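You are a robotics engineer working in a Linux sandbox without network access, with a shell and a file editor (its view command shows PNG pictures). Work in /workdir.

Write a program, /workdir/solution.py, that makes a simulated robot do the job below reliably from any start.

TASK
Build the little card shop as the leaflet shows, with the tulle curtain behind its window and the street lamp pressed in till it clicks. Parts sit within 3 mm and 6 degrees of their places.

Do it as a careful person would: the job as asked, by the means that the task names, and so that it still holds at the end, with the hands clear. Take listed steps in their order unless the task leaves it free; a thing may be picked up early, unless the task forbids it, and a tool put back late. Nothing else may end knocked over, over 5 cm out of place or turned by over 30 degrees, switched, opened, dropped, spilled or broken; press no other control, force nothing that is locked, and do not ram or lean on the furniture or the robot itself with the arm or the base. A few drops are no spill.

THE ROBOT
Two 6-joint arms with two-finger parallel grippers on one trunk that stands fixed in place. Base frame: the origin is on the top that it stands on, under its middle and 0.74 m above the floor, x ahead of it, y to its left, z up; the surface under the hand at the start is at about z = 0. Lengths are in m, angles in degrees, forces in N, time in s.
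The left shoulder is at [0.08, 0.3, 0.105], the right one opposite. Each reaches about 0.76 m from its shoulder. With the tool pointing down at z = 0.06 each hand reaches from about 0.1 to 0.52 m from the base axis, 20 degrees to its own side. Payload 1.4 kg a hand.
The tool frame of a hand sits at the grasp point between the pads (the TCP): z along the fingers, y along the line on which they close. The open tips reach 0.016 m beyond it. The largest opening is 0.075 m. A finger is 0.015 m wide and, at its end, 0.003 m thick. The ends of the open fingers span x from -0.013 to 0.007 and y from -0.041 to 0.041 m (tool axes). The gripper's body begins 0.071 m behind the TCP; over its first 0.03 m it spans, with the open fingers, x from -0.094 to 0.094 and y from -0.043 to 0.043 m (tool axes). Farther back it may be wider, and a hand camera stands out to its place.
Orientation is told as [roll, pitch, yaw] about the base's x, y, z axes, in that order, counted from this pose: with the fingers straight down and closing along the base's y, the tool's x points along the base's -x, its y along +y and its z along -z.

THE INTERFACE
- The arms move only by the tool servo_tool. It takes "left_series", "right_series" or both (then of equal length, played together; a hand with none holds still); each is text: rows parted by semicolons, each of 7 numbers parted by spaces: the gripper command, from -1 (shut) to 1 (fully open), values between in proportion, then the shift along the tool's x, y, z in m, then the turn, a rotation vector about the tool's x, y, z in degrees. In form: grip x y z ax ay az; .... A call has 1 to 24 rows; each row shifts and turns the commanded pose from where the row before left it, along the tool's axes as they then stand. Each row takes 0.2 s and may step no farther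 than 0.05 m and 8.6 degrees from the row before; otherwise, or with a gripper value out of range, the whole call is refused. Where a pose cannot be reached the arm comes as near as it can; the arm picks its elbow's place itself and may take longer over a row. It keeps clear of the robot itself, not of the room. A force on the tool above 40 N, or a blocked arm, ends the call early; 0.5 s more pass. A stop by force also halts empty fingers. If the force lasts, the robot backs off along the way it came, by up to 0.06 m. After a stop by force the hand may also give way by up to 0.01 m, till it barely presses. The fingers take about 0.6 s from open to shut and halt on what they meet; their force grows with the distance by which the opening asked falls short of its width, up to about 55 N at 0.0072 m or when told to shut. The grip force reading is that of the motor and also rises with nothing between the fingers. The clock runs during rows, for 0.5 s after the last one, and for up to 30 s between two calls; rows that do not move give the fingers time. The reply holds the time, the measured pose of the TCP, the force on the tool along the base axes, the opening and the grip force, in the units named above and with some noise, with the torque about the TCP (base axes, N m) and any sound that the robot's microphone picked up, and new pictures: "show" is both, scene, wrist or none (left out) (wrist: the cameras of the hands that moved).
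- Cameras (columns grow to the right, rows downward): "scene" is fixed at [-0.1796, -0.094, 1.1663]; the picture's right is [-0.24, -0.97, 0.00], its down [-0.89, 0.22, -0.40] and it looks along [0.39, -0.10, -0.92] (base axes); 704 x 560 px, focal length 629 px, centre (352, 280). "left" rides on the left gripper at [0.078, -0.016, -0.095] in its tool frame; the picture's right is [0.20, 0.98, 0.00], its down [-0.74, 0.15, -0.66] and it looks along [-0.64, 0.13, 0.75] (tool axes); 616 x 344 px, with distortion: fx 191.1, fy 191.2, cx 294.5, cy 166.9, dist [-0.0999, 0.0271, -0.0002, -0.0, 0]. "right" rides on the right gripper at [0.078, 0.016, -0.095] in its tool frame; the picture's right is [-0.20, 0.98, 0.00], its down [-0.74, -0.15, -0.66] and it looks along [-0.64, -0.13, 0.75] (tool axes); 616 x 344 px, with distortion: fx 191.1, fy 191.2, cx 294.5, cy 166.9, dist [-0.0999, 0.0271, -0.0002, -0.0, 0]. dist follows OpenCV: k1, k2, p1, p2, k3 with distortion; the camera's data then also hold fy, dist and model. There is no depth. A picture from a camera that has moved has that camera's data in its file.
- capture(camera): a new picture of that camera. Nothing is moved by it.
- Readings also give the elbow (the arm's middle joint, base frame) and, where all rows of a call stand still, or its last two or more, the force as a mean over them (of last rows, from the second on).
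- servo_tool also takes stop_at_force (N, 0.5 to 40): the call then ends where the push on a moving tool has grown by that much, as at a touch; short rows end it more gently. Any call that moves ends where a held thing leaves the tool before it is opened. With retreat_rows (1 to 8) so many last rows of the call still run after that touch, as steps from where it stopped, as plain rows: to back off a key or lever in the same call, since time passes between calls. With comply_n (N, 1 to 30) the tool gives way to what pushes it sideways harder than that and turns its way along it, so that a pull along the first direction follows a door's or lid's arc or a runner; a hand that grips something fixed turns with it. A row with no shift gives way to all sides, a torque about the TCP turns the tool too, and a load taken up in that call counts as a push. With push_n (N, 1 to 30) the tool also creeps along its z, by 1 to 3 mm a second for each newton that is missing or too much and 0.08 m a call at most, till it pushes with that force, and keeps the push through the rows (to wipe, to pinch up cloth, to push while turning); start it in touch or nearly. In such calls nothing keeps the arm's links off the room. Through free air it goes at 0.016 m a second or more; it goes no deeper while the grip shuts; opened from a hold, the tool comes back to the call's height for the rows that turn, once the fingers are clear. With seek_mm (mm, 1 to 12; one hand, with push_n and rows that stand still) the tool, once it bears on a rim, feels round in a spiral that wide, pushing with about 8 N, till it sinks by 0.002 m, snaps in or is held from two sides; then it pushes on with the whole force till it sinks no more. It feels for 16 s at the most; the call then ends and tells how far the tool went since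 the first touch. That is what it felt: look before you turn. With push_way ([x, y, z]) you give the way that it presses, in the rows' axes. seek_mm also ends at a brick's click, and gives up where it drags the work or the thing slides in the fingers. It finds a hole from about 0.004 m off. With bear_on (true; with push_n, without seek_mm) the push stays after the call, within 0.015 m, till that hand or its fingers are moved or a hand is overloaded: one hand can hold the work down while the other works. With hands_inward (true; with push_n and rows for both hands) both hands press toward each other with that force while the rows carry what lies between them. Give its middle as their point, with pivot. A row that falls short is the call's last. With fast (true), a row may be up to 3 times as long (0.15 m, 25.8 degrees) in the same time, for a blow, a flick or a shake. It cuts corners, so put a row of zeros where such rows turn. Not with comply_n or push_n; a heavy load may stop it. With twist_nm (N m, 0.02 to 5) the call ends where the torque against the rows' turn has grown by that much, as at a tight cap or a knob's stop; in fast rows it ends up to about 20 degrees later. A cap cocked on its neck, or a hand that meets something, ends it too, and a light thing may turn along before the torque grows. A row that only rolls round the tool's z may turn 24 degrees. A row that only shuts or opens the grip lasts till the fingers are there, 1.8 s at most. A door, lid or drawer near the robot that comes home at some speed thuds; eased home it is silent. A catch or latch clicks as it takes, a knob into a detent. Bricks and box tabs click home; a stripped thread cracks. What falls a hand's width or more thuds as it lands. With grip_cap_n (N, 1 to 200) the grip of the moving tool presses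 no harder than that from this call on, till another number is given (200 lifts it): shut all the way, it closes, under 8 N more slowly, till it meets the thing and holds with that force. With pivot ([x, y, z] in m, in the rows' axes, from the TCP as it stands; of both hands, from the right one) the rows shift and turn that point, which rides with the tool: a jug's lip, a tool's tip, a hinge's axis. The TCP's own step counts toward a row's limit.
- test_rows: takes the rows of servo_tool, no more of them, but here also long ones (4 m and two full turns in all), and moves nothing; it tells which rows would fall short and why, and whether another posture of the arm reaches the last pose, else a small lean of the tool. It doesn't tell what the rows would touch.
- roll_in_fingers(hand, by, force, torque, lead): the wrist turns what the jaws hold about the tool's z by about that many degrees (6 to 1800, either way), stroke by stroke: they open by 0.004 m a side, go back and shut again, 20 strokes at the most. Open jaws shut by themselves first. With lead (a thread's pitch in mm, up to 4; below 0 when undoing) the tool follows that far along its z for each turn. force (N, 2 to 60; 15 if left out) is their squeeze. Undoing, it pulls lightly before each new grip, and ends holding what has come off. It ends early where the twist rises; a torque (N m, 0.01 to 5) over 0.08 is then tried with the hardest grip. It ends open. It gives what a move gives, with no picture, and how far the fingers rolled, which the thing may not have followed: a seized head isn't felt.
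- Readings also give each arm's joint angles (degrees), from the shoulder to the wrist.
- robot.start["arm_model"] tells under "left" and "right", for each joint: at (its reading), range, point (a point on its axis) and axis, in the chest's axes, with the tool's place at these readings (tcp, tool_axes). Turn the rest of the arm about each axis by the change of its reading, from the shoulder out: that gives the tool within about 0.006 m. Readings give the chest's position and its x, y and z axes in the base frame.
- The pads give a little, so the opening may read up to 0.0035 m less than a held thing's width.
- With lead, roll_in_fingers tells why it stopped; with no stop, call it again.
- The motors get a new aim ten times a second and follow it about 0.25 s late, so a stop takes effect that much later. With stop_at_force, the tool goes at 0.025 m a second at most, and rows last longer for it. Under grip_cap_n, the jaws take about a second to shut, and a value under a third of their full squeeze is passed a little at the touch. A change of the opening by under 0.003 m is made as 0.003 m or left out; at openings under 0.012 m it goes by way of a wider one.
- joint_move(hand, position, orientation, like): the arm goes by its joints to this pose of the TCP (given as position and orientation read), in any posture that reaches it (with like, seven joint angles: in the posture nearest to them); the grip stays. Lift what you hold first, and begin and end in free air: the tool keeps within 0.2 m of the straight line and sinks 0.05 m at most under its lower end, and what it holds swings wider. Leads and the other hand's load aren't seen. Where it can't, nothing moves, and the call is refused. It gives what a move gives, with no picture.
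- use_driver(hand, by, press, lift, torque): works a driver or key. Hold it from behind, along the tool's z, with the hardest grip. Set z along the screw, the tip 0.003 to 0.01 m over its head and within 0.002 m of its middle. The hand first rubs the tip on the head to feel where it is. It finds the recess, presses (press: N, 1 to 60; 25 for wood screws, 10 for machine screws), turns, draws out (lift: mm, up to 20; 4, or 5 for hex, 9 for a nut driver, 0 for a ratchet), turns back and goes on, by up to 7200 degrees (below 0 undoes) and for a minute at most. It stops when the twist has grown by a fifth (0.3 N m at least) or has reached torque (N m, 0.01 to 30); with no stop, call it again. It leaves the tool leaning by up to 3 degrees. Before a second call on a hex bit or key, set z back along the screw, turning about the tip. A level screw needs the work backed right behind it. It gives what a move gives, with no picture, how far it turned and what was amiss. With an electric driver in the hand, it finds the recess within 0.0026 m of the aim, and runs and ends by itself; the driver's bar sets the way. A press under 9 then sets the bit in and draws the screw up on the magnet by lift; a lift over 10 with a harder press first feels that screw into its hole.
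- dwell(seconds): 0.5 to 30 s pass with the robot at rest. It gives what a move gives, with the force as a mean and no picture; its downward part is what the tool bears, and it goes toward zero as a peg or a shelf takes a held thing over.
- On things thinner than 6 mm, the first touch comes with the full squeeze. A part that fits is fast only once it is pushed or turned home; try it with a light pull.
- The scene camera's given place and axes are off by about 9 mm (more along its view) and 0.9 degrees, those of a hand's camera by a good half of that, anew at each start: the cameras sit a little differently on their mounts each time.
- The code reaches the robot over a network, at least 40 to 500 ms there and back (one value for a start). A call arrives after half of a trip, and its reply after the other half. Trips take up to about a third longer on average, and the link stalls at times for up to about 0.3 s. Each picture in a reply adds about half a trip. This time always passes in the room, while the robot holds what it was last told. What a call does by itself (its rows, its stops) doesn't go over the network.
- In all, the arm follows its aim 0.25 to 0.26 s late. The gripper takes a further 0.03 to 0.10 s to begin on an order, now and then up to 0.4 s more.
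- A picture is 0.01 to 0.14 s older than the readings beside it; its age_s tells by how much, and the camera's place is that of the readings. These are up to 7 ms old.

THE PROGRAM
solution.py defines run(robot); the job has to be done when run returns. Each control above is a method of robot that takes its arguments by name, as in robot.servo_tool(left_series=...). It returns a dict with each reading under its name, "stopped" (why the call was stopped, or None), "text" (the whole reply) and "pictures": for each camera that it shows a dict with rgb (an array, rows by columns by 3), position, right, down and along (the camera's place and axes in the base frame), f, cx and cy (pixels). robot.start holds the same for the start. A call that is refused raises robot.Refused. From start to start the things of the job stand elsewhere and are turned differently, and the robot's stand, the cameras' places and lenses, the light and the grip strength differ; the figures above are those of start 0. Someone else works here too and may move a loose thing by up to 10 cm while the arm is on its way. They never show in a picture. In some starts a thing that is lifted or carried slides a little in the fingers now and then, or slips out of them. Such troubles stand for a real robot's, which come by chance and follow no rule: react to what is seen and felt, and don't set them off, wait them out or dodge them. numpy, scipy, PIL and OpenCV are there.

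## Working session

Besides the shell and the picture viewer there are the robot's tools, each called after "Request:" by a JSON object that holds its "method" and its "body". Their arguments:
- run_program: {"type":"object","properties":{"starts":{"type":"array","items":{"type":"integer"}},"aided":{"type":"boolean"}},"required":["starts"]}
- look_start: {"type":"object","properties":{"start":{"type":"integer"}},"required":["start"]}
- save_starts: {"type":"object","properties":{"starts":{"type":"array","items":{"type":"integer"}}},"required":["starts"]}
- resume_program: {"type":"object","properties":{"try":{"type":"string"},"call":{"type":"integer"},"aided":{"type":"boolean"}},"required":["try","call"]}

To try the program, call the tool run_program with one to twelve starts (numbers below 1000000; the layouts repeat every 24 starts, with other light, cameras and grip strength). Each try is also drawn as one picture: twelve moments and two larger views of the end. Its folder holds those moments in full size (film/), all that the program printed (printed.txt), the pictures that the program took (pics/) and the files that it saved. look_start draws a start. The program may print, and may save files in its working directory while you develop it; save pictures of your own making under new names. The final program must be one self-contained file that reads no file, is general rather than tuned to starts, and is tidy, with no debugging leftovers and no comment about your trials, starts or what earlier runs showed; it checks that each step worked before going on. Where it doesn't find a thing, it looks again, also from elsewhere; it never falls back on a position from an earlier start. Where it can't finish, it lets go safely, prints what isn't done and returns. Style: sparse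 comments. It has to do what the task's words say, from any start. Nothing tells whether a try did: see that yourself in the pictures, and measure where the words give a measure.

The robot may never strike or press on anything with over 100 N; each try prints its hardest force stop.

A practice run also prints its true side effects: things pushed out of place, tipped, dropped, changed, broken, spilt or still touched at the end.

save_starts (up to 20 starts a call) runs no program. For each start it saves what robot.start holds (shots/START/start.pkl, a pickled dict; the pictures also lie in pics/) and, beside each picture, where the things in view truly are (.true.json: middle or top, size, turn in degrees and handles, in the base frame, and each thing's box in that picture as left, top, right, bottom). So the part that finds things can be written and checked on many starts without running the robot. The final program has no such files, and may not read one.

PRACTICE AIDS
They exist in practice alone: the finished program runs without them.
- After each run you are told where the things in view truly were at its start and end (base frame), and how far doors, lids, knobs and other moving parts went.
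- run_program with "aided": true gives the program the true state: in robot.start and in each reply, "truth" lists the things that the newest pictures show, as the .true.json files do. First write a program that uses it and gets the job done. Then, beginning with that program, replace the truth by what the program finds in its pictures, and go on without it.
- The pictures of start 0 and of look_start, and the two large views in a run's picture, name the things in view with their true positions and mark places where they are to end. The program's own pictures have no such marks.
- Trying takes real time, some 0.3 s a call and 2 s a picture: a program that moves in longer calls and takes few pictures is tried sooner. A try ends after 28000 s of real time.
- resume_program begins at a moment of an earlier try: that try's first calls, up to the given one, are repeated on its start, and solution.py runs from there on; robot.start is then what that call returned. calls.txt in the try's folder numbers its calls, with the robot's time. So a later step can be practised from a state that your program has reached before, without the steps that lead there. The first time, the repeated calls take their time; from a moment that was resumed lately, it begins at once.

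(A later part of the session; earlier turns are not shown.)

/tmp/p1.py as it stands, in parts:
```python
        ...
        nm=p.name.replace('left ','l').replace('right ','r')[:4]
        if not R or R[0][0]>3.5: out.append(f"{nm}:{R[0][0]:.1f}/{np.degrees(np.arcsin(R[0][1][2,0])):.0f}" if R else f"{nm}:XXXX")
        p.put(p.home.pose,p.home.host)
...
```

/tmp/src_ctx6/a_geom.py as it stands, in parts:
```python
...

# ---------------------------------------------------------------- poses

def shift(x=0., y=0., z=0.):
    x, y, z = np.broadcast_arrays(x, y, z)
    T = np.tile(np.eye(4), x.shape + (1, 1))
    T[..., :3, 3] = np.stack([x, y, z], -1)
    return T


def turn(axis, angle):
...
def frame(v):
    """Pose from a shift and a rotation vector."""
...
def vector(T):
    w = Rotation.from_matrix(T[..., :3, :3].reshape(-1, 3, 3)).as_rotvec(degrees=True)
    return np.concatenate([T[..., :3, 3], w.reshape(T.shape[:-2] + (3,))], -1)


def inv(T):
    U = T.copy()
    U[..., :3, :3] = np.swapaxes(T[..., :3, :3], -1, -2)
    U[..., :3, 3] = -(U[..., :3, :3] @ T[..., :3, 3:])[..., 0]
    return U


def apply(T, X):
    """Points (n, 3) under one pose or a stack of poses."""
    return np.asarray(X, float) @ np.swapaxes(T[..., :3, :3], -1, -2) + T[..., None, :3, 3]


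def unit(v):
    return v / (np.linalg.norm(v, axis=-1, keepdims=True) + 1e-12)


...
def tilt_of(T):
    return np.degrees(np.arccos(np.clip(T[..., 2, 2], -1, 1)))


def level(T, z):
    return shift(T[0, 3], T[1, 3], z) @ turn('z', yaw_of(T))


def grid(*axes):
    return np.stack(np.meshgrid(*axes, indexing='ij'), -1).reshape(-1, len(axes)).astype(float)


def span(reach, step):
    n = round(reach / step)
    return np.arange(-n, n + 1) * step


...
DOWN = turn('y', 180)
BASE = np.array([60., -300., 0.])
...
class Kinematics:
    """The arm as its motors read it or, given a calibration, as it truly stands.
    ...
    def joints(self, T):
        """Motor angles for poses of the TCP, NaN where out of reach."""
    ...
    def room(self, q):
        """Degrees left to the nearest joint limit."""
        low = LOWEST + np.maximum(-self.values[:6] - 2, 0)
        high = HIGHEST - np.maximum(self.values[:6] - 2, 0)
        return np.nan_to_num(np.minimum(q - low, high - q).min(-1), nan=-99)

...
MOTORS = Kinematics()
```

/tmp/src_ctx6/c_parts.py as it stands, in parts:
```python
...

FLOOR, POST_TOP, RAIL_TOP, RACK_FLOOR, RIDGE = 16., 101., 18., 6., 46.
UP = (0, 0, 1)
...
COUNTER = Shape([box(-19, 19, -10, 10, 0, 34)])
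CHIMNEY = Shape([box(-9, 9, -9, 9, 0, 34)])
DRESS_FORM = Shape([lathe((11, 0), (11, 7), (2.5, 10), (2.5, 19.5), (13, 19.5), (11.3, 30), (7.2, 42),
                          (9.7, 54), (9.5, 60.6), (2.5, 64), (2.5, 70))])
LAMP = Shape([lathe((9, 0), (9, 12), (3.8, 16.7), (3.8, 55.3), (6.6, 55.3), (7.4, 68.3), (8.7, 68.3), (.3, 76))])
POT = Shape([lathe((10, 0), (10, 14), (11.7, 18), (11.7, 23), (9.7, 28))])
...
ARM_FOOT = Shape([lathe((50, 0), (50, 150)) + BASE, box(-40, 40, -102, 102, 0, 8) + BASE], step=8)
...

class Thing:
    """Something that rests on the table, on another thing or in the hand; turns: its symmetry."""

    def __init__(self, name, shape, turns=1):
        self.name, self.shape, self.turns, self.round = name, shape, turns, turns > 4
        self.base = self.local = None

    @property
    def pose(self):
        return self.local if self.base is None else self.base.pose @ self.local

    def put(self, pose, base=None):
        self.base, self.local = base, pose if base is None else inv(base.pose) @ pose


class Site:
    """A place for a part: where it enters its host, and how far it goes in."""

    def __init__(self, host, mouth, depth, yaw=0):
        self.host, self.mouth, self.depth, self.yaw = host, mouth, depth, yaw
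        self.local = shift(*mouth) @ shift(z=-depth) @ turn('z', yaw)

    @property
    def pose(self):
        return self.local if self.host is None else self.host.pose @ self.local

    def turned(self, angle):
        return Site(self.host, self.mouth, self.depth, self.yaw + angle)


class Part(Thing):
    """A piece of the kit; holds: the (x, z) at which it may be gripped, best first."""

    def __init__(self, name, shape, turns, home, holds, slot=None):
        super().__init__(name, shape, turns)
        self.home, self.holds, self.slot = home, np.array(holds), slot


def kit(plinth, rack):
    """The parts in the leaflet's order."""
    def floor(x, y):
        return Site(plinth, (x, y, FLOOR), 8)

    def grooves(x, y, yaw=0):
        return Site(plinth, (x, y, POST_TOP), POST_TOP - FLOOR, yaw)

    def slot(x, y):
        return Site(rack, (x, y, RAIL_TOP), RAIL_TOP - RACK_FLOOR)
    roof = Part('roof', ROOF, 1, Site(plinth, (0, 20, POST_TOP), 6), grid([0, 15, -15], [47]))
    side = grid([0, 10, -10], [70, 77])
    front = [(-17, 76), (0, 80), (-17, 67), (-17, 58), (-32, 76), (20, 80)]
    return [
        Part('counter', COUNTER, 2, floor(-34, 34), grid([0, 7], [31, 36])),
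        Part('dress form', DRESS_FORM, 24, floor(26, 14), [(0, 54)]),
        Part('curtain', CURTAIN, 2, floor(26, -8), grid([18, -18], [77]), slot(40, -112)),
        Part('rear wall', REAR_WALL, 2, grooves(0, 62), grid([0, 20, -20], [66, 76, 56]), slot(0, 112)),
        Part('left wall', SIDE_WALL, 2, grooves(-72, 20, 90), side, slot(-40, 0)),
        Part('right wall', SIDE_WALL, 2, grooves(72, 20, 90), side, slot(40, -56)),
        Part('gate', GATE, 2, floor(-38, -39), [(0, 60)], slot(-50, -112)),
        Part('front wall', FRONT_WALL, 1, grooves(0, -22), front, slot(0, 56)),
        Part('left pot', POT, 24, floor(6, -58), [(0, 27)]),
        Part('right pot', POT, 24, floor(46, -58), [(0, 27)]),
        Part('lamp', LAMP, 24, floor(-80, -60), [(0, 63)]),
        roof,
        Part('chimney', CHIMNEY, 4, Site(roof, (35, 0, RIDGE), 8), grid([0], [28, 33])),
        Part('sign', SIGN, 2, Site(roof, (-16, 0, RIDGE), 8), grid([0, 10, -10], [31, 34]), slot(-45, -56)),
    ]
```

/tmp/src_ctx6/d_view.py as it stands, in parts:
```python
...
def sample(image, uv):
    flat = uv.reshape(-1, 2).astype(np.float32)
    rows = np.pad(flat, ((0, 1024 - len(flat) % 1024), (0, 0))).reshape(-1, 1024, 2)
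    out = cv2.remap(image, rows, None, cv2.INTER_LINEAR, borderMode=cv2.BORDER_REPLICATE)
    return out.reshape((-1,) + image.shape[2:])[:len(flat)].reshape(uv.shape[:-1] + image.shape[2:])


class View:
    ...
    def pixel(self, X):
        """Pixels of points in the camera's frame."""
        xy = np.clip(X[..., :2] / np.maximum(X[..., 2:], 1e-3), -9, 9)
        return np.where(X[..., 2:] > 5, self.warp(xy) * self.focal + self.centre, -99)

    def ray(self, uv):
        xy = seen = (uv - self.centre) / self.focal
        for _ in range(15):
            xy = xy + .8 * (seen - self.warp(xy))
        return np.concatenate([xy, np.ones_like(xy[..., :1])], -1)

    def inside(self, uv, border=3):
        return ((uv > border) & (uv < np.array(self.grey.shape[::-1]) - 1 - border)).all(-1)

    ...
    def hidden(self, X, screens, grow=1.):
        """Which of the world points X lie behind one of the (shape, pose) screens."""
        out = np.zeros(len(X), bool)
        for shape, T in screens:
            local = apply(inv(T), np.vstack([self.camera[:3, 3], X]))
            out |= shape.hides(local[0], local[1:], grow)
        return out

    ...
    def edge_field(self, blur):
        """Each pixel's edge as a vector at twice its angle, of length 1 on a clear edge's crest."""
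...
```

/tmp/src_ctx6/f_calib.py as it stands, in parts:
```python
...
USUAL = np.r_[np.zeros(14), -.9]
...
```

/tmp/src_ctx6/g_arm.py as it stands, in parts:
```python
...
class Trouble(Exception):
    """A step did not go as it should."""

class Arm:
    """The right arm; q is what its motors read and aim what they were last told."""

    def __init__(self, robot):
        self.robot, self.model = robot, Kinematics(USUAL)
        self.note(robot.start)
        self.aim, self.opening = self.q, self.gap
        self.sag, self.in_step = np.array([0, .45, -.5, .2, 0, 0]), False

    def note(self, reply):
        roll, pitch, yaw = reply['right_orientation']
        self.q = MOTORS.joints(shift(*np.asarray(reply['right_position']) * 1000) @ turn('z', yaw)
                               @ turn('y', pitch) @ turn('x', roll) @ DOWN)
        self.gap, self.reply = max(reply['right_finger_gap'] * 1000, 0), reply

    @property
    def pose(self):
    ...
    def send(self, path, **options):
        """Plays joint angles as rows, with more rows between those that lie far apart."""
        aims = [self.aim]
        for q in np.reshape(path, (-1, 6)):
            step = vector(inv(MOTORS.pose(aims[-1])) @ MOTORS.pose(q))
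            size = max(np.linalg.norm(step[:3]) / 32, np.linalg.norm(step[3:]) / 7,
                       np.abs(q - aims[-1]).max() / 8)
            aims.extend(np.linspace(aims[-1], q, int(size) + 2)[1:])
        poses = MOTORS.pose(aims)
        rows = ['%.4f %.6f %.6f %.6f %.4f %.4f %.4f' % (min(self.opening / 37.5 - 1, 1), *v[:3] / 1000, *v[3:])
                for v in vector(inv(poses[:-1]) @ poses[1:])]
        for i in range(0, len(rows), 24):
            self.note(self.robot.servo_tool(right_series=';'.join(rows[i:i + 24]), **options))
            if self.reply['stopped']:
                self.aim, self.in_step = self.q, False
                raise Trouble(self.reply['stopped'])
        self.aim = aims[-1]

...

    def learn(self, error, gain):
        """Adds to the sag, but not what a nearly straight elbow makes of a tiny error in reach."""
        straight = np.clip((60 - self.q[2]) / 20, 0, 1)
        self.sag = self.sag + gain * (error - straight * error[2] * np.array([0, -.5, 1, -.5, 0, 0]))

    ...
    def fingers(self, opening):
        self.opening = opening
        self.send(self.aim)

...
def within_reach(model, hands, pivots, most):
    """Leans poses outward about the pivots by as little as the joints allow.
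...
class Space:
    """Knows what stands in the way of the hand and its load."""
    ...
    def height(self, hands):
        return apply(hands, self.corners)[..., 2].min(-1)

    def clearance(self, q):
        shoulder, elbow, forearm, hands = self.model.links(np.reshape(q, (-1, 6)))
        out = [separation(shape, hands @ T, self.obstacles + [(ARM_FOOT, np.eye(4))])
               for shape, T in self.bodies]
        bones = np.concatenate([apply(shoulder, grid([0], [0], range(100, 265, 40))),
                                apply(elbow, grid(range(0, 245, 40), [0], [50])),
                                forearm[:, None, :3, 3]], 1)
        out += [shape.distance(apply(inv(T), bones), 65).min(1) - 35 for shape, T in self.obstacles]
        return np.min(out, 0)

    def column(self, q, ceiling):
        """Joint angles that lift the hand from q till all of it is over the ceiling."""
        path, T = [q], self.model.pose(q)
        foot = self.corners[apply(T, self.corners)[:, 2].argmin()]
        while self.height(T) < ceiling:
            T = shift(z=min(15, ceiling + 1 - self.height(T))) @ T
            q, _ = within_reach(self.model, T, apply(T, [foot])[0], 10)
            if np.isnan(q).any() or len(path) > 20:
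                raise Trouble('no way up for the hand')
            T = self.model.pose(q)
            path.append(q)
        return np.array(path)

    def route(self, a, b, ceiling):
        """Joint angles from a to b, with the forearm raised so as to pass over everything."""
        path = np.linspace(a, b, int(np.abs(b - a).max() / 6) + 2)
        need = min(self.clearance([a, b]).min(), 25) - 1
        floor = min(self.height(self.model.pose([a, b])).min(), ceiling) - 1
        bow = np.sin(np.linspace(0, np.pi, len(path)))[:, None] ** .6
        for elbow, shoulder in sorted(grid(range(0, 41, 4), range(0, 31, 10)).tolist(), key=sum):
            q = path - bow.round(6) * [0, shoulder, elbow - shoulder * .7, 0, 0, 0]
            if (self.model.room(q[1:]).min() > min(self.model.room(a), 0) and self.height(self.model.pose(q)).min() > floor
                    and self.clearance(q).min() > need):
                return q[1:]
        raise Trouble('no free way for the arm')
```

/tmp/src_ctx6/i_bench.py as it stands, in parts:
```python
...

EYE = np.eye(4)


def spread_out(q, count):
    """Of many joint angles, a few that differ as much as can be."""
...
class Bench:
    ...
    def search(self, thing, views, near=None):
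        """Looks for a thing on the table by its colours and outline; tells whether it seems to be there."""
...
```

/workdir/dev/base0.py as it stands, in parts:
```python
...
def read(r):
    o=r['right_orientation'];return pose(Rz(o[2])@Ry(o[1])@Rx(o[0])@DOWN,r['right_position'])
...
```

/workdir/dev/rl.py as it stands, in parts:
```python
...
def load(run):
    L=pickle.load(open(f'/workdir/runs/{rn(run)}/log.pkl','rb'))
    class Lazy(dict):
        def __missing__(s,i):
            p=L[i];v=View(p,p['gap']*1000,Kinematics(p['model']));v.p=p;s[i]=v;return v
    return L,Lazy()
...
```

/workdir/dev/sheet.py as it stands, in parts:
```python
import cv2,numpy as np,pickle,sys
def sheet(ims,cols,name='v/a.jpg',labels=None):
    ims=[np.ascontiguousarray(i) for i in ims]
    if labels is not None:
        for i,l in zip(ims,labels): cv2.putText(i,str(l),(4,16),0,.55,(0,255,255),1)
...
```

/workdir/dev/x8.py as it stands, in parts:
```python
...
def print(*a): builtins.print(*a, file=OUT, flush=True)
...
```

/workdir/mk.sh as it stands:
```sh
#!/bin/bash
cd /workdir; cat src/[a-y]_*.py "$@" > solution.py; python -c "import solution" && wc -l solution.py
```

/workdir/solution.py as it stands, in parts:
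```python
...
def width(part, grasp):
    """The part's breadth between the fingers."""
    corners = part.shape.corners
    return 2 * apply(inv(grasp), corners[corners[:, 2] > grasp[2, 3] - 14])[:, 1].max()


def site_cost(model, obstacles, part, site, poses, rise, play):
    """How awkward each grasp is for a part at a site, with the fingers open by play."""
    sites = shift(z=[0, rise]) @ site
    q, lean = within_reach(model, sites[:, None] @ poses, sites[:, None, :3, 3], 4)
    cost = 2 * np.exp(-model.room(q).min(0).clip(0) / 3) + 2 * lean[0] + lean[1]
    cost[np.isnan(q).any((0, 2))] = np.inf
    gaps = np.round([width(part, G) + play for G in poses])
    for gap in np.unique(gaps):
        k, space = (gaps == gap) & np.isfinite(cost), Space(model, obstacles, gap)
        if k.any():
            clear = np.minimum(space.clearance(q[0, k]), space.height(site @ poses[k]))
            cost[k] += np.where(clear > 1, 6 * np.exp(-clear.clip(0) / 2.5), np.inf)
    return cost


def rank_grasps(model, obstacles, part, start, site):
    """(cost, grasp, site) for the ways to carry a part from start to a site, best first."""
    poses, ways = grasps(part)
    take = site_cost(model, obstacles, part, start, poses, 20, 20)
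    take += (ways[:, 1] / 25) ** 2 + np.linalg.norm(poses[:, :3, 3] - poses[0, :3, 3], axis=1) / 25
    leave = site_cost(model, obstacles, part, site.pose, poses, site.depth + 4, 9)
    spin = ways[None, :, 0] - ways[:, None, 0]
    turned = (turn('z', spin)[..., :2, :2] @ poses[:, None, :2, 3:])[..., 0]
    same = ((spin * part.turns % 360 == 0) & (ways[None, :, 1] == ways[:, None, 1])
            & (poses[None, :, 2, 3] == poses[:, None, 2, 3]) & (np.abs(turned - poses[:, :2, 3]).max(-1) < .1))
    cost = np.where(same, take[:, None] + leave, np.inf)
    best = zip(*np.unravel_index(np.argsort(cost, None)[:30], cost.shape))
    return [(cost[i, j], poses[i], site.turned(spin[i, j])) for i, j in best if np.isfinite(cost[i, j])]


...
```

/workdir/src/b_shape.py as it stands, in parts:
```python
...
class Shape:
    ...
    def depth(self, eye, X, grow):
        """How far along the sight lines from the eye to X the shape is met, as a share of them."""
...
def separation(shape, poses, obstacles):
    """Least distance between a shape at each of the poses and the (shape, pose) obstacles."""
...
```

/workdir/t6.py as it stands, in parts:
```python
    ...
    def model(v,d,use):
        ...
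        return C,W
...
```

View /tmp/a.png

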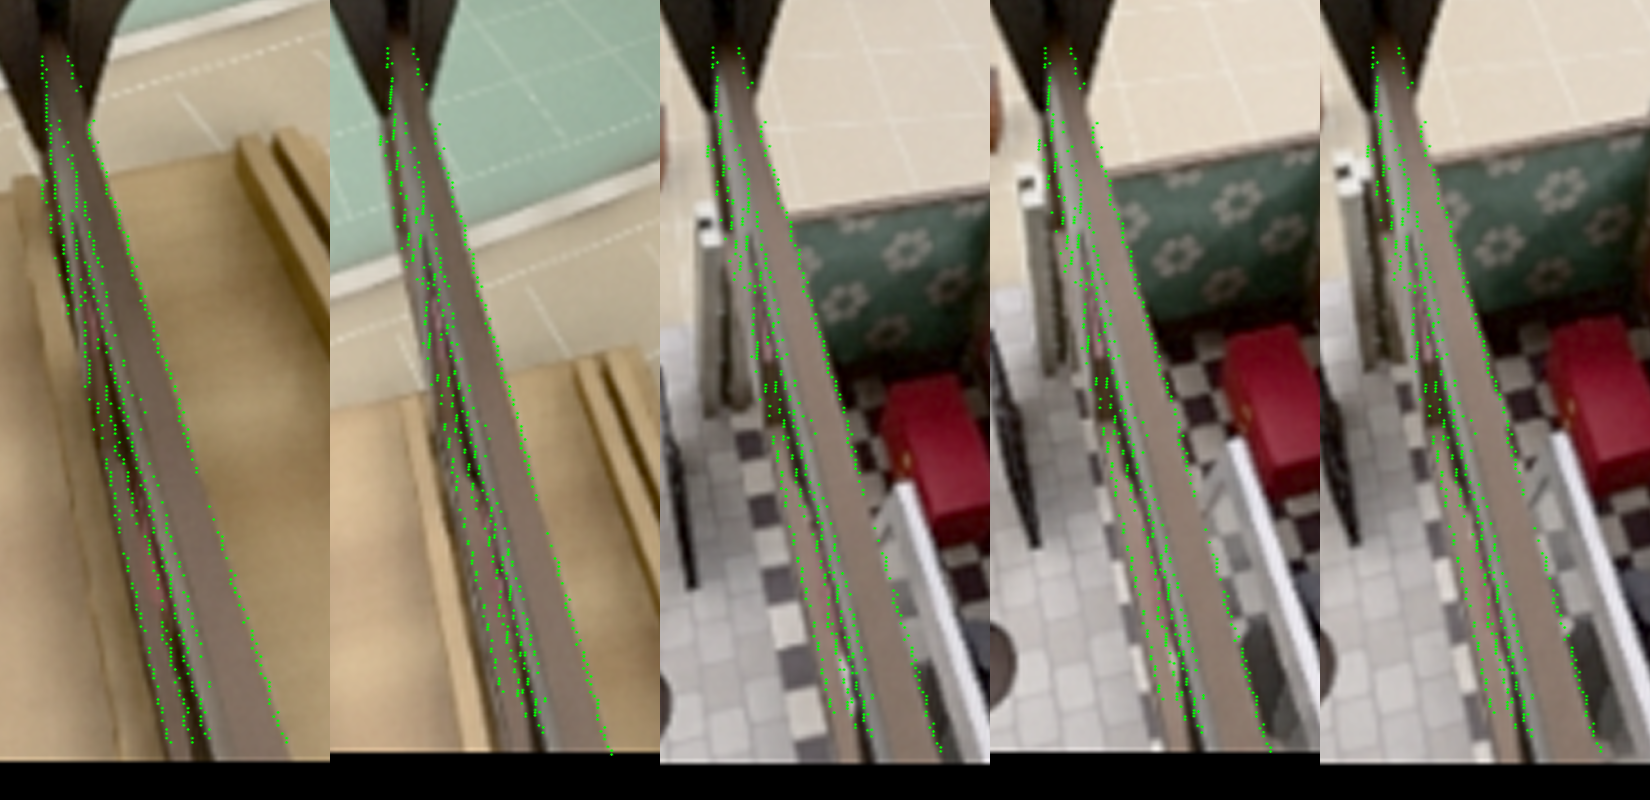

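```bash
cd /workdir && python - <<'E'
def sub(p, old, new):
    s=open(p).read(); assert s.count(old)==1, (p, old[:60], s.count(old)); open(p,'w').write(s.replace(old,new))
def between(p, a, b, new):
    s=open(p).read(); i=s.index(a); j=s.index(b, i) if b else len(s); open(p,'w').write(s[:i]+new+s[j:])

# ---- parts
between('src/c_parts.py', 'class Site:', 'class Part(', '''class Site:
    """A place for a part: where it enters its host (None: the table), and how far it goes in."""

    def __init__(self, host, mouth, depth, attitude=EYE):
        self.host, self.mouth, self.depth, self.attitude = host, mouth, depth, attitude
        self.local = shift(*mouth) @ shift(z=-depth) @ attitude

    @property
    def pose(self):
        return self.local if self.host is None else self.host.pose @ self.local

    def turned(self, angle):
        return Site(self.host, self.mouth, self.depth, self.attitude @ turn('z', angle))


''')
sub('src/c_parts.py', "POST_TOP - FLOOR, yaw)", "POST_TOP - FLOOR, turn('z', yaw))")
sub('src/c_parts.py', "self.home, self.holds, self.slot = home, np.array(holds), slot\n", "self.home, self.holds, self.slot, self.seated = home, np.array(holds), slot, False\n")
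sub('src/c_parts.py', "floor(-80, -60), [(0, 63)])", "floor(-80, -60), [(0, 21), (0, LANTERN)])")
sub('src/c_parts.py', "FLOOR, POST_TOP, RAIL_TOP, RACK_FLOOR, RIDGE = 16., 101., 18., 6., 46.", "FLOOR, POST_TOP, RAIL_TOP, RACK_FLOOR, RIDGE, LANTERN = 16., 101., 18., 6., 46., 63.")
sub('src/c_parts.py', "class Thing:", '''# For parts that may fall over: how they come to lie, and at what heights they are gripped then.
ON_END, ON_FACE, ON_HEAD = turn('y', 90), turn('x', 90), turn('y', 180)
FALLEN = {COUNTER: ([ON_END, ON_FACE, ON_HEAD], [22, 26, 17, 12]), CHIMNEY: ([ON_END, ON_HEAD], [22, 26, 17, 12]),
          POT: ([turn('y', 85)], [20, 17]), DRESS_FORM: ([turn('y', 95)], [56]), LAMP: ([ON_END], [66])}


def attitudes(shape):
    """The ways in which a shape rests with its middle over the origin, upright first."""
    out = [EYE]
    for R in FALLEN.get(shape, [[]])[0]:
        corners = apply(R, shape.corners)
        out.append(shift(*-(corners.min(0) + corners.max(0))[:2] / 2, -corners[:, 2].min()) @ R)
    return out


class Thing:''')
sub('src/a_geom.py', "# ---------------------------------------------------------------- poses\n\n", "# ---------------------------------------------------------------- poses\n\nEYE = np.eye(4)\n\n\n")
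sub('src/a_geom.py', "def level(T, z):", "def fallen(T):\n    return tilt_of(T) > 25\n\n\ndef level(T, z):")
sub('src/i_bench.py', "EYE = np.eye(4)\n\n\n", "")

# ---- imprint
open('src/d_view.py','a').write('''

class Imprint:
    """The edges that a part shows in the hand, as points in the tool's frame."""

    def __init__(self, view, shape, local, screens):
        field = view.edge_field(.7)
        uv = np.argwhere(np.linalg.norm(field, axis=2) > .45)[:, ::-1]
        uv = uv[view.inside(uv)]
        camera = inv(view.hand @ local) @ view.camera
        share = shape.depth(camera[:3, 3], apply(camera, view.ray(uv) * 400), .6)
        X = apply(view.camera, view.ray(uv) * 400 * share[:, None])
        k = np.flatnonzero(share < 1)
        k = k[~view.hidden(X[k], screens, 1.5)]
        k = k[::len(k) // 400 + 1]
        self.points, self.edges = apply(inv(view.hand), X[k]), field[uv[k, 1], uv[k, 0]]

    def follow(self, view, screens):
        """The part's motion in the tool's frame: it slides mostly downward, and turns between the pads."""
        k = ~view.hidden(apply(view.hand, self.points), screens, 3)
        down = unit(-view.hand[2, :3] * [1, 0, 1])
        ways = np.array([np.cross([0, 1, 0], down), down, (0, 0, 0)])

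        def score(slides, blur):
            motions = shift(*(slides @ ways).T) @ turn('y', slides[:, 2])
            seen = sample(view.edge_field(blur), view.pixel(apply(inv(view.camera) @ view.hand @ motions, self.points[k])))
            match = (seen * self.edges[k]).sum((1, 2)) / ((self.edges[k] ** 2).sum() + 25)
            return match - np.linalg.norm(slides * [.012, .004, .004], axis=1), motions
        if k.sum() < 30:
            return EYE
        slides = grid(span(4, 1), range(-3, 13), span(8, 1))
        slides = slides[score(slides, 1.)[0].argmax()] + grid(*[span(1, .25)] * 3)
        (scores, motions), (still, _) = score(slides, .7), score(np.zeros((1, 3)), .7)
        self.dbg = still[0], scores.max(), slides[scores.argmax()]
        if scores.max() < still[0] + .1:
            return EYE
        self.points = apply(motions[scores.argmax()], self.points)
        return motions[scores.argmax()]
''')

# ---- arm
sub('src/g_arm.py', "        self.robot, self.model = robot, Kinematics(USUAL)\n", "        self.robot, self.model, self.clicked = robot, Kinematics(USUAL), False\n")
sub('src/g_arm.py', "        self.gap, self.reply = max(reply['right_finger_gap'] * 1000, 0), reply\n", "        self.gap, self.reply = max(reply['right_finger_gap'] * 1000, 0), reply\n        self.clicked |= any(word in reply.get('text', '') for word in ('snap', 'click'))\n")
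sub('src/g_arm.py', '''        poses = MOTORS.pose(aims)
        rows = ['%.4f %.6f %.6f %.6f %.4f %.4f %.4f' % (min(self.opening / 37.5 - 1, 1), *v[:3] / 1000, *v[3:])
                for v in vector(inv(poses[:-1]) @ poses[1:])]
''', "        rows = servo_rows(aims, self.opening)\n")
sub('src/g_arm.py', 'class Arm:', '''def servo_rows(path, opening):
    poses = MOTORS.pose(path)
    return ['%.4f %.6f %.6f %.6f %.4f %.4f %.4f' % (min(opening / 37.5 - 1, 1), *v[:3] / 1000, *v[3:])
            for v in vector(inv(poses[:-1]) @ poses[1:])]


class Arm:''')
sub('src/g_arm.py', '    def learn(self', '''    def meets_itself(self, path, opening):
        """Asks the robot whether its own body is in the way of a path."""
        path = np.vstack([np.linspace(self.aim, path[0], 9)[:-1], path[-16:] - self.sag])
        return 'body' in self.robot.test_rows(right_series=';'.join(servo_rows(path, opening)))['text']

    def learn(self''')
sub('src/g_arm.py', '    def clearance(self, q):', '''    def inmost(self, hands):
        """How near the hand comes to the axis of the arm's foot; its body counts as 10 mm larger."""
        corners = apply(hands, self.corners)
        radius = np.linalg.norm(corners[..., :2] - BASE[:2], axis=-1) - 10 * (self.corners[:, 2] < -65)
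        return np.where(corners[..., 2] < 200, radius, 200).min(-1)

    def clearance(self, q):''')
between('src/g_arm.py', "    def route(self", None, '''    def route(self, a, b, ceiling):
        """Joint angles from a to b, with the forearm raised so as to pass over everything."""
        need = min(self.clearance([a, b]).min(), 25) - 1
        floor = min(self.height(self.model.pose([a, b])).min(), ceiling) - 1
        direct = np.linspace(a, b, int(np.abs(b - a).max() / 6) + 2)
        bow = (np.sin(np.linspace(0, np.pi, len(direct)))[:, None] ** .6).round(6)
        paths = [direct - bow * [0, shoulder, elbow - shoulder * .7, 0, 0, 0]
                 for elbow, shoulder in sorted(grid(range(0, 41, 4), range(0, 31, 10)).tolist(), key=sum)]
        high = [np.r_[q[0], 10, 70, 80, 90, q[5]] for q in (a, b)]
        paths.append(np.vstack([np.linspace(*leg, 12) for leg in zip([a] + high, high + [b])]))
        for q in paths:
            if (self.model.room(q[1:]).min() > min(self.model.room(a), 0)
                    and self.height(self.model.pose(q)).min() > floor and self.clearance(q).min() > need):
                return q[1:]
        raise NoWay('no free way for the arm')
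''')
sub('src/g_arm.py', "raise Trouble('no way up for the hand')", "raise NoWay('no way up for the hand')")
sub('src/g_arm.py', 'def servo_rows(', '''class NoWay(Trouble):
    """A motion could not be planned."""


def servo_rows(''')
E
cat > src/h_plan.py <<'E'


# ---------------------------------------------------------------- choosing a grasp

def grasps(part, lying):
    """Poses of the TCP in a part's frame, the side and tilt of each, and how poor a hold each is."""
    step = 15 if part.round else 90 if part.shape in (COUNTER, CHIMNEY) else 180
    holds = grid([0], FALLEN[part.shape][1]) if lying else part.holds
    side, tilt, k = grid(range(0, 360, step), span(175 if lying else 55, 5), range(len(holds))).T
    x, z = holds[k.astype(int)].T
    cost = np.hypot(x - x[0], z - z[0]) / 25 + (0 if lying else (tilt / 25) ** 2)
    if part.shape is LAMP and not lying:
        cost += np.where(z < LANTERN, (tilt / 10) ** 2, 9)
    return shift(x, 0, z) @ turn('z', side) @ turn('y', tilt) @ DOWN @ shift(z=-11 * lying), side, tilt, cost


def width(part, grasp):
    """The part's breadth between the fingers."""
    corners = part.shape.corners
    return 2 * apply(inv(grasp), corners[corners[:, 2] > min(grasp[2, 3] - 14, corners[:, 2].max() - 1)])[:, 1].max()


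def site_cost(model, obstacles, part, site, poses, rise, play):
    """How awkward each grasp is for a part at a site, with the fingers open by play."""
    sites, hands = shift(z=[0, rise]) @ site, site @ poses
    q, lean = within_reach(model, sites[:, None] @ poses, sites[:, None, :3, 3], 4)
    cost = 2 * np.exp(-model.room(q).min(0).clip(0) / 3) + 2 * lean[0] + lean[1] + (hands[:, 2, 1] / .25) ** 2
    cost[np.isnan(q).any((0, 2)) | (hands[:, 2, 2] > -.5) | (np.abs(hands[:, 2, 1]) > .4)] = np.inf
    gaps = np.round([width(part, G) + play for G in poses])
    for gap in np.unique(gaps):
        k, space = (gaps == gap) & np.isfinite(cost), Space(model, obstacles, gap)
        if k.any():
            clear = np.minimum(space.clearance(q[0, k]), space.height(hands[k]))
            cost[k] += np.where(clear > 1, 6 * np.exp(-clear.clip(0) / 2.5), np.inf)
            cost[k] += np.logaddexp(0, (78 - space.inmost(hands[k])) / 3)
    return cost


def rank_grasps(model, obstacles, part, start, site):
    """(cost, grasp, site) for the ways to carry a part from start to a site, best first."""
    poses, side, tilt, cost = grasps(part, bool(fallen(start)))
    take = cost + site_cost(model, obstacles, part, start, poses, 20, 20)
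    if np.isinf(take).all():
        return []
    leave = site_cost(model, obstacles, part, site.pose, poses, site.depth + 4, 9)
    i, j = np.flatnonzero(np.isfinite(take)), np.flatnonzero(np.isfinite(leave))
    i, j = (index[k] for index, k in zip((i, j), np.nonzero(tilt[i, None] == tilt[j])))
    spin = side[j] - side[i]
    same = (spin * part.turns % 360 == 0) & (np.abs(turn('z', spin) @ poses[i] - poses[j]).max((1, 2)) < .1)
    i, j, spin = i[same], j[same], spin[same]
    best = np.argsort(take[i] + leave[j])
    best = best[np.sort(np.unique(i[best], return_index=True)[1])][:60]
    return [(take[i[k]] + leave[j[k]], poses[i[k]], site.turned(spin[k])) for k in best]
E
python /tmp/p1.py 2>&1 | cut -c1-150; sed -i 's/if not R or R\[0\]\[0\]>3.5/if not R or R[0][0]>3.5 or p.name=="lamp"/; s#{np.degrees(np.arcsin(R\[0\]\[1\]\[2,0\])):.0f}"#{np.degrees(np.arcsin(R[0][1][2,0])):.0f}/{R[0][1][2,3]:.0f}"#' /tmp/p1.py
```

```text
0 plinth [ 283. -460.   77.]   97>-102  -68>  62 lamp:10.7/-0 4s
1 plinth [ 328. -378.   -7.]  104> -12  -62> 164 lwal:3.8/-10 rwal:4.6/5 lamp:11.0/10 3s
2 plinth [ 256. -348.  -97.]  111>  70  -56> -84 dress:- fron:5.8/-0 lamp:10.8/-0 sign:4.7/-0 3s
3 plinth [ 200. -493.  176.]   87> 125  -78> -39 lamp:11.1/10 roof:4.3/-50 3s
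4 plinth [ 337. -335.  175.]  118>-177  -50>   2 lwal:4.7/-10 lamp:10.7/-0 3s
5 plinth [ 273. -293.  -85.]  121>  74  -49> -81 fron:4.2/-0 lpot:3.5/25 lamp:10.7/-0 sign:4.2/-0 4s
6 plinth [ 285. -320.  -90.]  117>  73  -52> -83 coun:7.7/-0 fron:3.9/-0 lamp:10.7/-0 sign:3.9/-0 4s
7 plinth [ 277. -409.  -91.]  100>  53  -66>-107 lamp:11.3/15 4s
8 plinth [ 331. -431.   -6.]  104> -20  -62> 153 rwal:3.5/-25 lamp:10.7/-0 3s
9 plinth [ 214. -430.   85.]   93>-111  -72>  50 rwal:18.6/-5 lamp:10.8/5 4s
10 plinth [ 335. -303.  -83.]  121>  72  -48> -88 lamp:10.9/5 sign:3.6/5 4s
11 plinth [ 132. -477. -176.]  108>  97  -58> -56 rpot:6.6/10 lamp:10.7/-0 4s
12 plinth [ 334. -369.   99.]  110>-103  -56>  61 lamp:10.7/-0 3s
13 plinth [ 293. -381.  180.]  114> 163  -52> -12 curt:5.0/25 gate:5.9/-25 lamp:10.7/-0 3s
14 plinth [ 300. -352.   84.]  127> -86  -43>  75 lamp:10.7/-0 chimn:- 3s
15 plinth [ 282. -385.    8.]  103> -28  -63> 141 coun:15.9/-20 lamp:10.8/-0 3s
16 plinth [ 332. -299.  -14.]  124>   8  -46>-168 coun:XXXX fron:XXXX lamp:10.8/5 3s
17 plinth [ 279. -433.  -88.]  101>  47  -65>-116 lamp:11.0/10 4s
18 plinth [ 285. -320.  -90.]  120>  73  -49> -83 coun:9.4/5 fron:3.9/-0 lamp:10.7/-0 sign:3.9/-0 4s
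19 plinth [ 258. -393.  -95.]  103>  58  -63> -99 fron:5.4/-0 lamp:11.4/10 4s
20 plinth [ 258. -311.   70.]  119> -65  -50>  94 lwal:8.0/-5 fron:3.9/-0 lamp:10.7/-0 sign:6.0/-15 3s
21 plinth [ 324. -297.  -29.]  119>  22  -50>-150 fron:XXXX lamp:10.7/-0 4s
22 plinth [ 349. -503.  -67.]   89>  26  -76>-147 lpot:4.1/-40 lamp:12.1/-25 3s
23 plinth [ 155. -528. -172.]   84>  96  -78> -63 curt:3.7/15 gate:3.5/-5 lamp:13.0/-35 3s
```

```bash
cd /workdir && python - <<'E'
import sys;sys.path.insert(0,'dev')
from lib import *
D=[]
for f in glob.glob('runs/023*/rows.pkl'):
    for q,gap,c,text,path in pickle.load(open(f,'rb')):
        D.append((Space(MOTORS,[],gap).inmost(MOTORS.pose(q)),c,'body' in text,q[2]))
D=np.array(D)
for a in range(20,130,8):
    k=(D[:,0]>=a)&(D[:,0]<a+8); print(a,k.sum(),D[k,2].mean().round(2) if k.any() else '')
for a in range(-8,32,4):
    k=(D[:,1]>=a)&(D[:,1]<a+4); print('c',a,k.sum(),D[k,2].mean().round(2) if k.any() else '')
E
```

```text
20 30 0.8
28 77 0.7
36 111 0.72
44 114 0.63
52 111 0.57
60 99 0.56
68 116 0.28
76 118 0.19
84 105 0.07
92 89 0.1
100 74 0.04
108 80 0.01
116 72 0.03
124 41 0.0
c -8 59 0.81
c -4 92 0.91
c 0 69 0.71
c 4 82 0.79
c 8 90 0.67
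c 12 78 0.62
c 16 77 0.43
c 20 81 0.33
c 24 71 0.27
c 28 651 0.04
```

```bash
cd /workdir && python - <<'E'
def sub(p, old, new):
    s=open(p).read(); assert s.count(old)==1, (p, old[:60], s.count(old)); open(p,'w').write(s.replace(old,new))
def between(p, a, b, new):
    s=open(p).read(); i=s.index(a); j=s.index(b, i) if b else len(s); open(p,'w').write(s[:i]+new+s[j:])
between('src/g_arm.py','    def inmost(','    def clearance(','''    def from_foot(self, hands):
        return np.min([separation(shape, hands @ T, [(ARM_FOOT, EYE)]) for shape, T in self.bodies], 0)

''')
sub('src/h_plan.py',"cost[k] += np.logaddexp(0, (78 - space.inmost(hands[k])) / 3)","cost[k] += (30 - space.from_foot(hands[k])) / 6")
sub('src/h_plan.py',"    leave = site_cost(model, obstacles, part, site.pose, poses, site.depth + 4, 9)","    short = 6 * (part.shape is LAMP and site.depth > 0)\n    leave = site_cost(model, obstacles, part, shift(z=short) @ site.pose, poses, site.depth + 4, 9)")
E
cat > dev/x9.py <<'E'

import pickle, time
def run(robot):
    arm = Arm(robot); out = []; t0 = time.time(); k0 = int(abs(robot.start['right_position'][0]) * 1e5)
    for r in (64, 70, 76, 84):
      for side, tilt, back, z in grid(range(0, 360, 30), span(50, 10), (0, 8), (56,)):
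        T = shift(*BASE) @ turn('z', 24) @ shift(r, 0, z) @ turn('z', side) @ turn('y', tilt) @ DOWN @ shift(z=-back)
        q = MOTORS.joints(T)
        if MOTORS.room(q) < 1 or Space(MOTORS, [], 34).height(T) < 9: continue
        c = Space(MOTORS, [], 34).from_foot(T[None])[0]
        if c < -22: continue
        mid = np.r_[q[0], 25, 100, 55, q[4:]]
        path = np.vstack([np.linspace(arm.q, mid, 8), np.linspace(mid, q, 9)[1:]])
        try: text = robot.test_rows(right_series=';'.join(servo_rows(path, 34)))['text']
        except robot.Refused as e: text = 'REFUSED ' + str(e)
        out.append((r, side, tilt, back, c, q, text))
    pickle.dump(out, open('rows.pkl', 'wb'))
E
./mk.sh dev/x9.py
```

```text
1626 solution.py
```

Request:
{"method": "run_program", "body": {"starts": [2], "aided": true}}

```text
start 2: the program ran to its end; ended at 174 s after 407 calls; force stops 0; side effects: none; picture: runs/025_start2/film.png
truly, at the start (base frame, m): shop plinth middle [0.256, -0.348, 0.051], turned -97.0 degrees; striped rear wall middle [0.438, -0.128, 0.048], turned -90.0 degrees; short side wall middle [0.27, -0.168, 0.048], turned -90.0 degrees; short side wall middle [0.326, -0.088, 0.048], turned -90.0 degrees; shop front wall middle [0.382, -0.128, 0.048], turned -90.0 degrees; tulle curtain middle [0.214, -0.168, 0.045], turned -90.0 degrees; arched gate middle [0.212, -0.078, 0.04], turned -90.0 degrees; little shop counter middle [0.402, -0.458, 0.017], turned 118.0 degrees; little rose pot middle [0.44, -0.37, 0.016], turned 174.0 degrees; little rose pot middle [0.073, -0.577, 0.016], turned 152.0 degrees; lattice roof middle [0.381, -0.652, 0.023], turned -106.0 degrees; roof sign middle [0.268, -0.083, 0.024], turned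 -90.0 degrees; brick chimney middle [0.233, -0.552, 0.017], turned 106.0 degrees; little street lamp middle [0.277, -0.646, 0.038], turned 87.0 degrees; blue house page middle [0.37, 0.295, 0.005], turned -92.0 degrees; card shop leaflet middle [0.581, -0.356, 0.133], turned -87.0 degrees
truly, at the end (base frame, m): shop plinth middle [0.256, -0.348, 0.051], turned -97.0 degrees; striped rear wall middle [0.438, -0.128, 0.048], turned -90.0 degrees; short side wall middle [0.27, -0.168, 0.048], turned -90.0 degrees; short side wall middle [0.326, -0.088, 0.048], turned -90.0 degrees; shop front wall middle [0.382, -0.128, 0.048], turned -90.0 degrees; tulle curtain middle [0.214, -0.168, 0.045], turned -90.0 degrees; arched gate middle [0.212, -0.078, 0.04], turned -90.0 degrees; little shop counter middle [0.402, -0.458, 0.017], turned 118.0 degrees; little rose pot middle [0.44, -0.37, 0.016], turned 174.0 degrees; little rose pot middle [0.073, -0.577, 0.016], turned 152.0 degrees; lattice roof middle [0.381, -0.652, 0.023], turned -106.0 degrees; roof sign middle [0.268, -0.083, 0.024], turned -90.0 degrees; brick chimney middle [0.233, -0.552, 0.017], turned 106.0 degrees; little street lamp middle [0.277, -0.646, 0.038], turned 87.0 degrees; blue house page middle [0.37, 0.295, 0.005], turned -92.0 degrees; card shop leaflet middle [0.581, -0.356, 0.133], turned -87.0 degrees
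```

```bash
cd /workdir && wc -l src/*.py | tail -1; python - <<'E'
import pickle,re,numpy as np
R=pickle.load(open('runs/025_start2/rows.pkl','rb'))
for r in (64,70,76,84):
    L=[x for x in R if x[0]==r];ok=[x for x in L if 'body' not in x[6]]
    print(r,len(L),'ok:',[(int(x[1]),int(x[2]),int(x[3]),round(float(x[4])),'' if 'every' in x[6] else '?') for x in ok])
    near=[(int(x[1]),int(x[2]),int(x[3]),round(float(x[4])),float(re.search(r'short by ([\d.]+) m',x[6]).group(1))) for x in L if 'body' in x[6] and 'short by' in x[6]]
    print('    near',sorted(near,key=lambda t:t[-1])[:10])
E
```

```text
 1609 total
64 77 ok: [(330, 30, 0, -5, ''), (330, 30, 8, -1, ''), (330, 40, 8, -2, ''), (330, 50, 8, -2, '')]
    near [(30, -10, 8, -16, 0.004), (60, 50, 8, -8, 0.004), (30, 40, 8, -2, 0.005), (270, 50, 8, -10, 0.005), (330, 20, 0, -3, 0.005), (330, 20, 8, -1, 0.005), (330, 40, 0, -7, 0.005), (30, 0, 0, -9, 0.006), (60, 50, 0, -10, 0.006), (270, 50, 0, -12, 0.006)]
70 90 ok: [(330, 20, 0, 2, ''), (330, 20, 8, 5, ''), (330, 30, 0, 1, ''), (330, 30, 8, 4, ''), (330, 40, 0, -1, ''), (330, 40, 8, 4, ''), (330, 50, 0, -2, ''), (330, 50, 8, 4, '')]
    near [(30, 50, 0, -2, 0.004), (0, 0, 0, -9, 0.005), (30, 20, 8, 5, 0.005), (90, 40, 8, -7, 0.005), (60, 10, 8, -6, 0.006), (270, 40, 8, -7, 0.006), (60, 10, 0, -8, 0.007), (330, 10, 0, -3, 0.007), (330, 10, 8, 3, 0.007), (270, 40, 0, -10, 0.008)]
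76 102 ok: [(0, 40, 8, 13, ''), (0, 50, 8, 13, ''), (330, 10, 0, -2, ''), (330, 10, 8, 5, ''), (330, 20, 0, 5, ''), (330, 20, 8, 10, ''), (330, 30, 0, 5, ''), (330, 30, 8, 8, ''), (330, 40, 0, 5, ''), (330, 40, 8, 9, ''), (330, 50, 0, 3, ''), (330, 50, 8, 9, '')]
    near [(0, 20, 0, 5, 0.004), (270, 40, 0, -5, 0.004), (300, 0, 8, -11, 0.005), (60, 0, 8, -11, 0.007), (300, 0, 0, -11, 0.007), (300, 50, 8, 5, 0.007), (0, -10, 8, -18, 0.008), (0, 40, 0, 11, 0.008), (30, 20, 0, 2, 0.008), (60, 0, 0, -11, 0.008)]
84 138 ok: [(0, 30, 8, 21, ''), (0, 40, 0, 17, ''), (0, 40, 8, 19, ''), (0, 50, 0, 14, ''), (0, 50, 8, 18, ''), (300, 50, 0, 8, ''), (300, 50, 8, 10, ''), (330, 0, 0, -9, ''), (330, 0, 8, -1, ''), (330, 10, 0, 0, ''), (330, 10, 8, 6, ''), (330, 20, 0, 8, ''), (330, 20, 8, 13, ''), (330, 30, 0, 10, ''), (330, 30, 8, 14, ''), (330, 40, 0, 11, ''), (330, 40, 8, 13, ''), (330, 50, 0, 8, ''), (330, 50, 8, 13, '')]
    near [(90, 40, 0, 1, 0.004), (270, 30, 8, 0, 0.004), (300, 40, 0, 8, 0.004), (300, 40, 8, 11, 0.004), (0, -10, 8, -19, 0.005), (0, 10, 8, 6, 0.005), (30, 10, 8, 4, 0.005), (90, -20, 8, -10, 0.006), (270, -20, 8, -10, 0.006), (30, 40, 8, 14, 0.007)]
```

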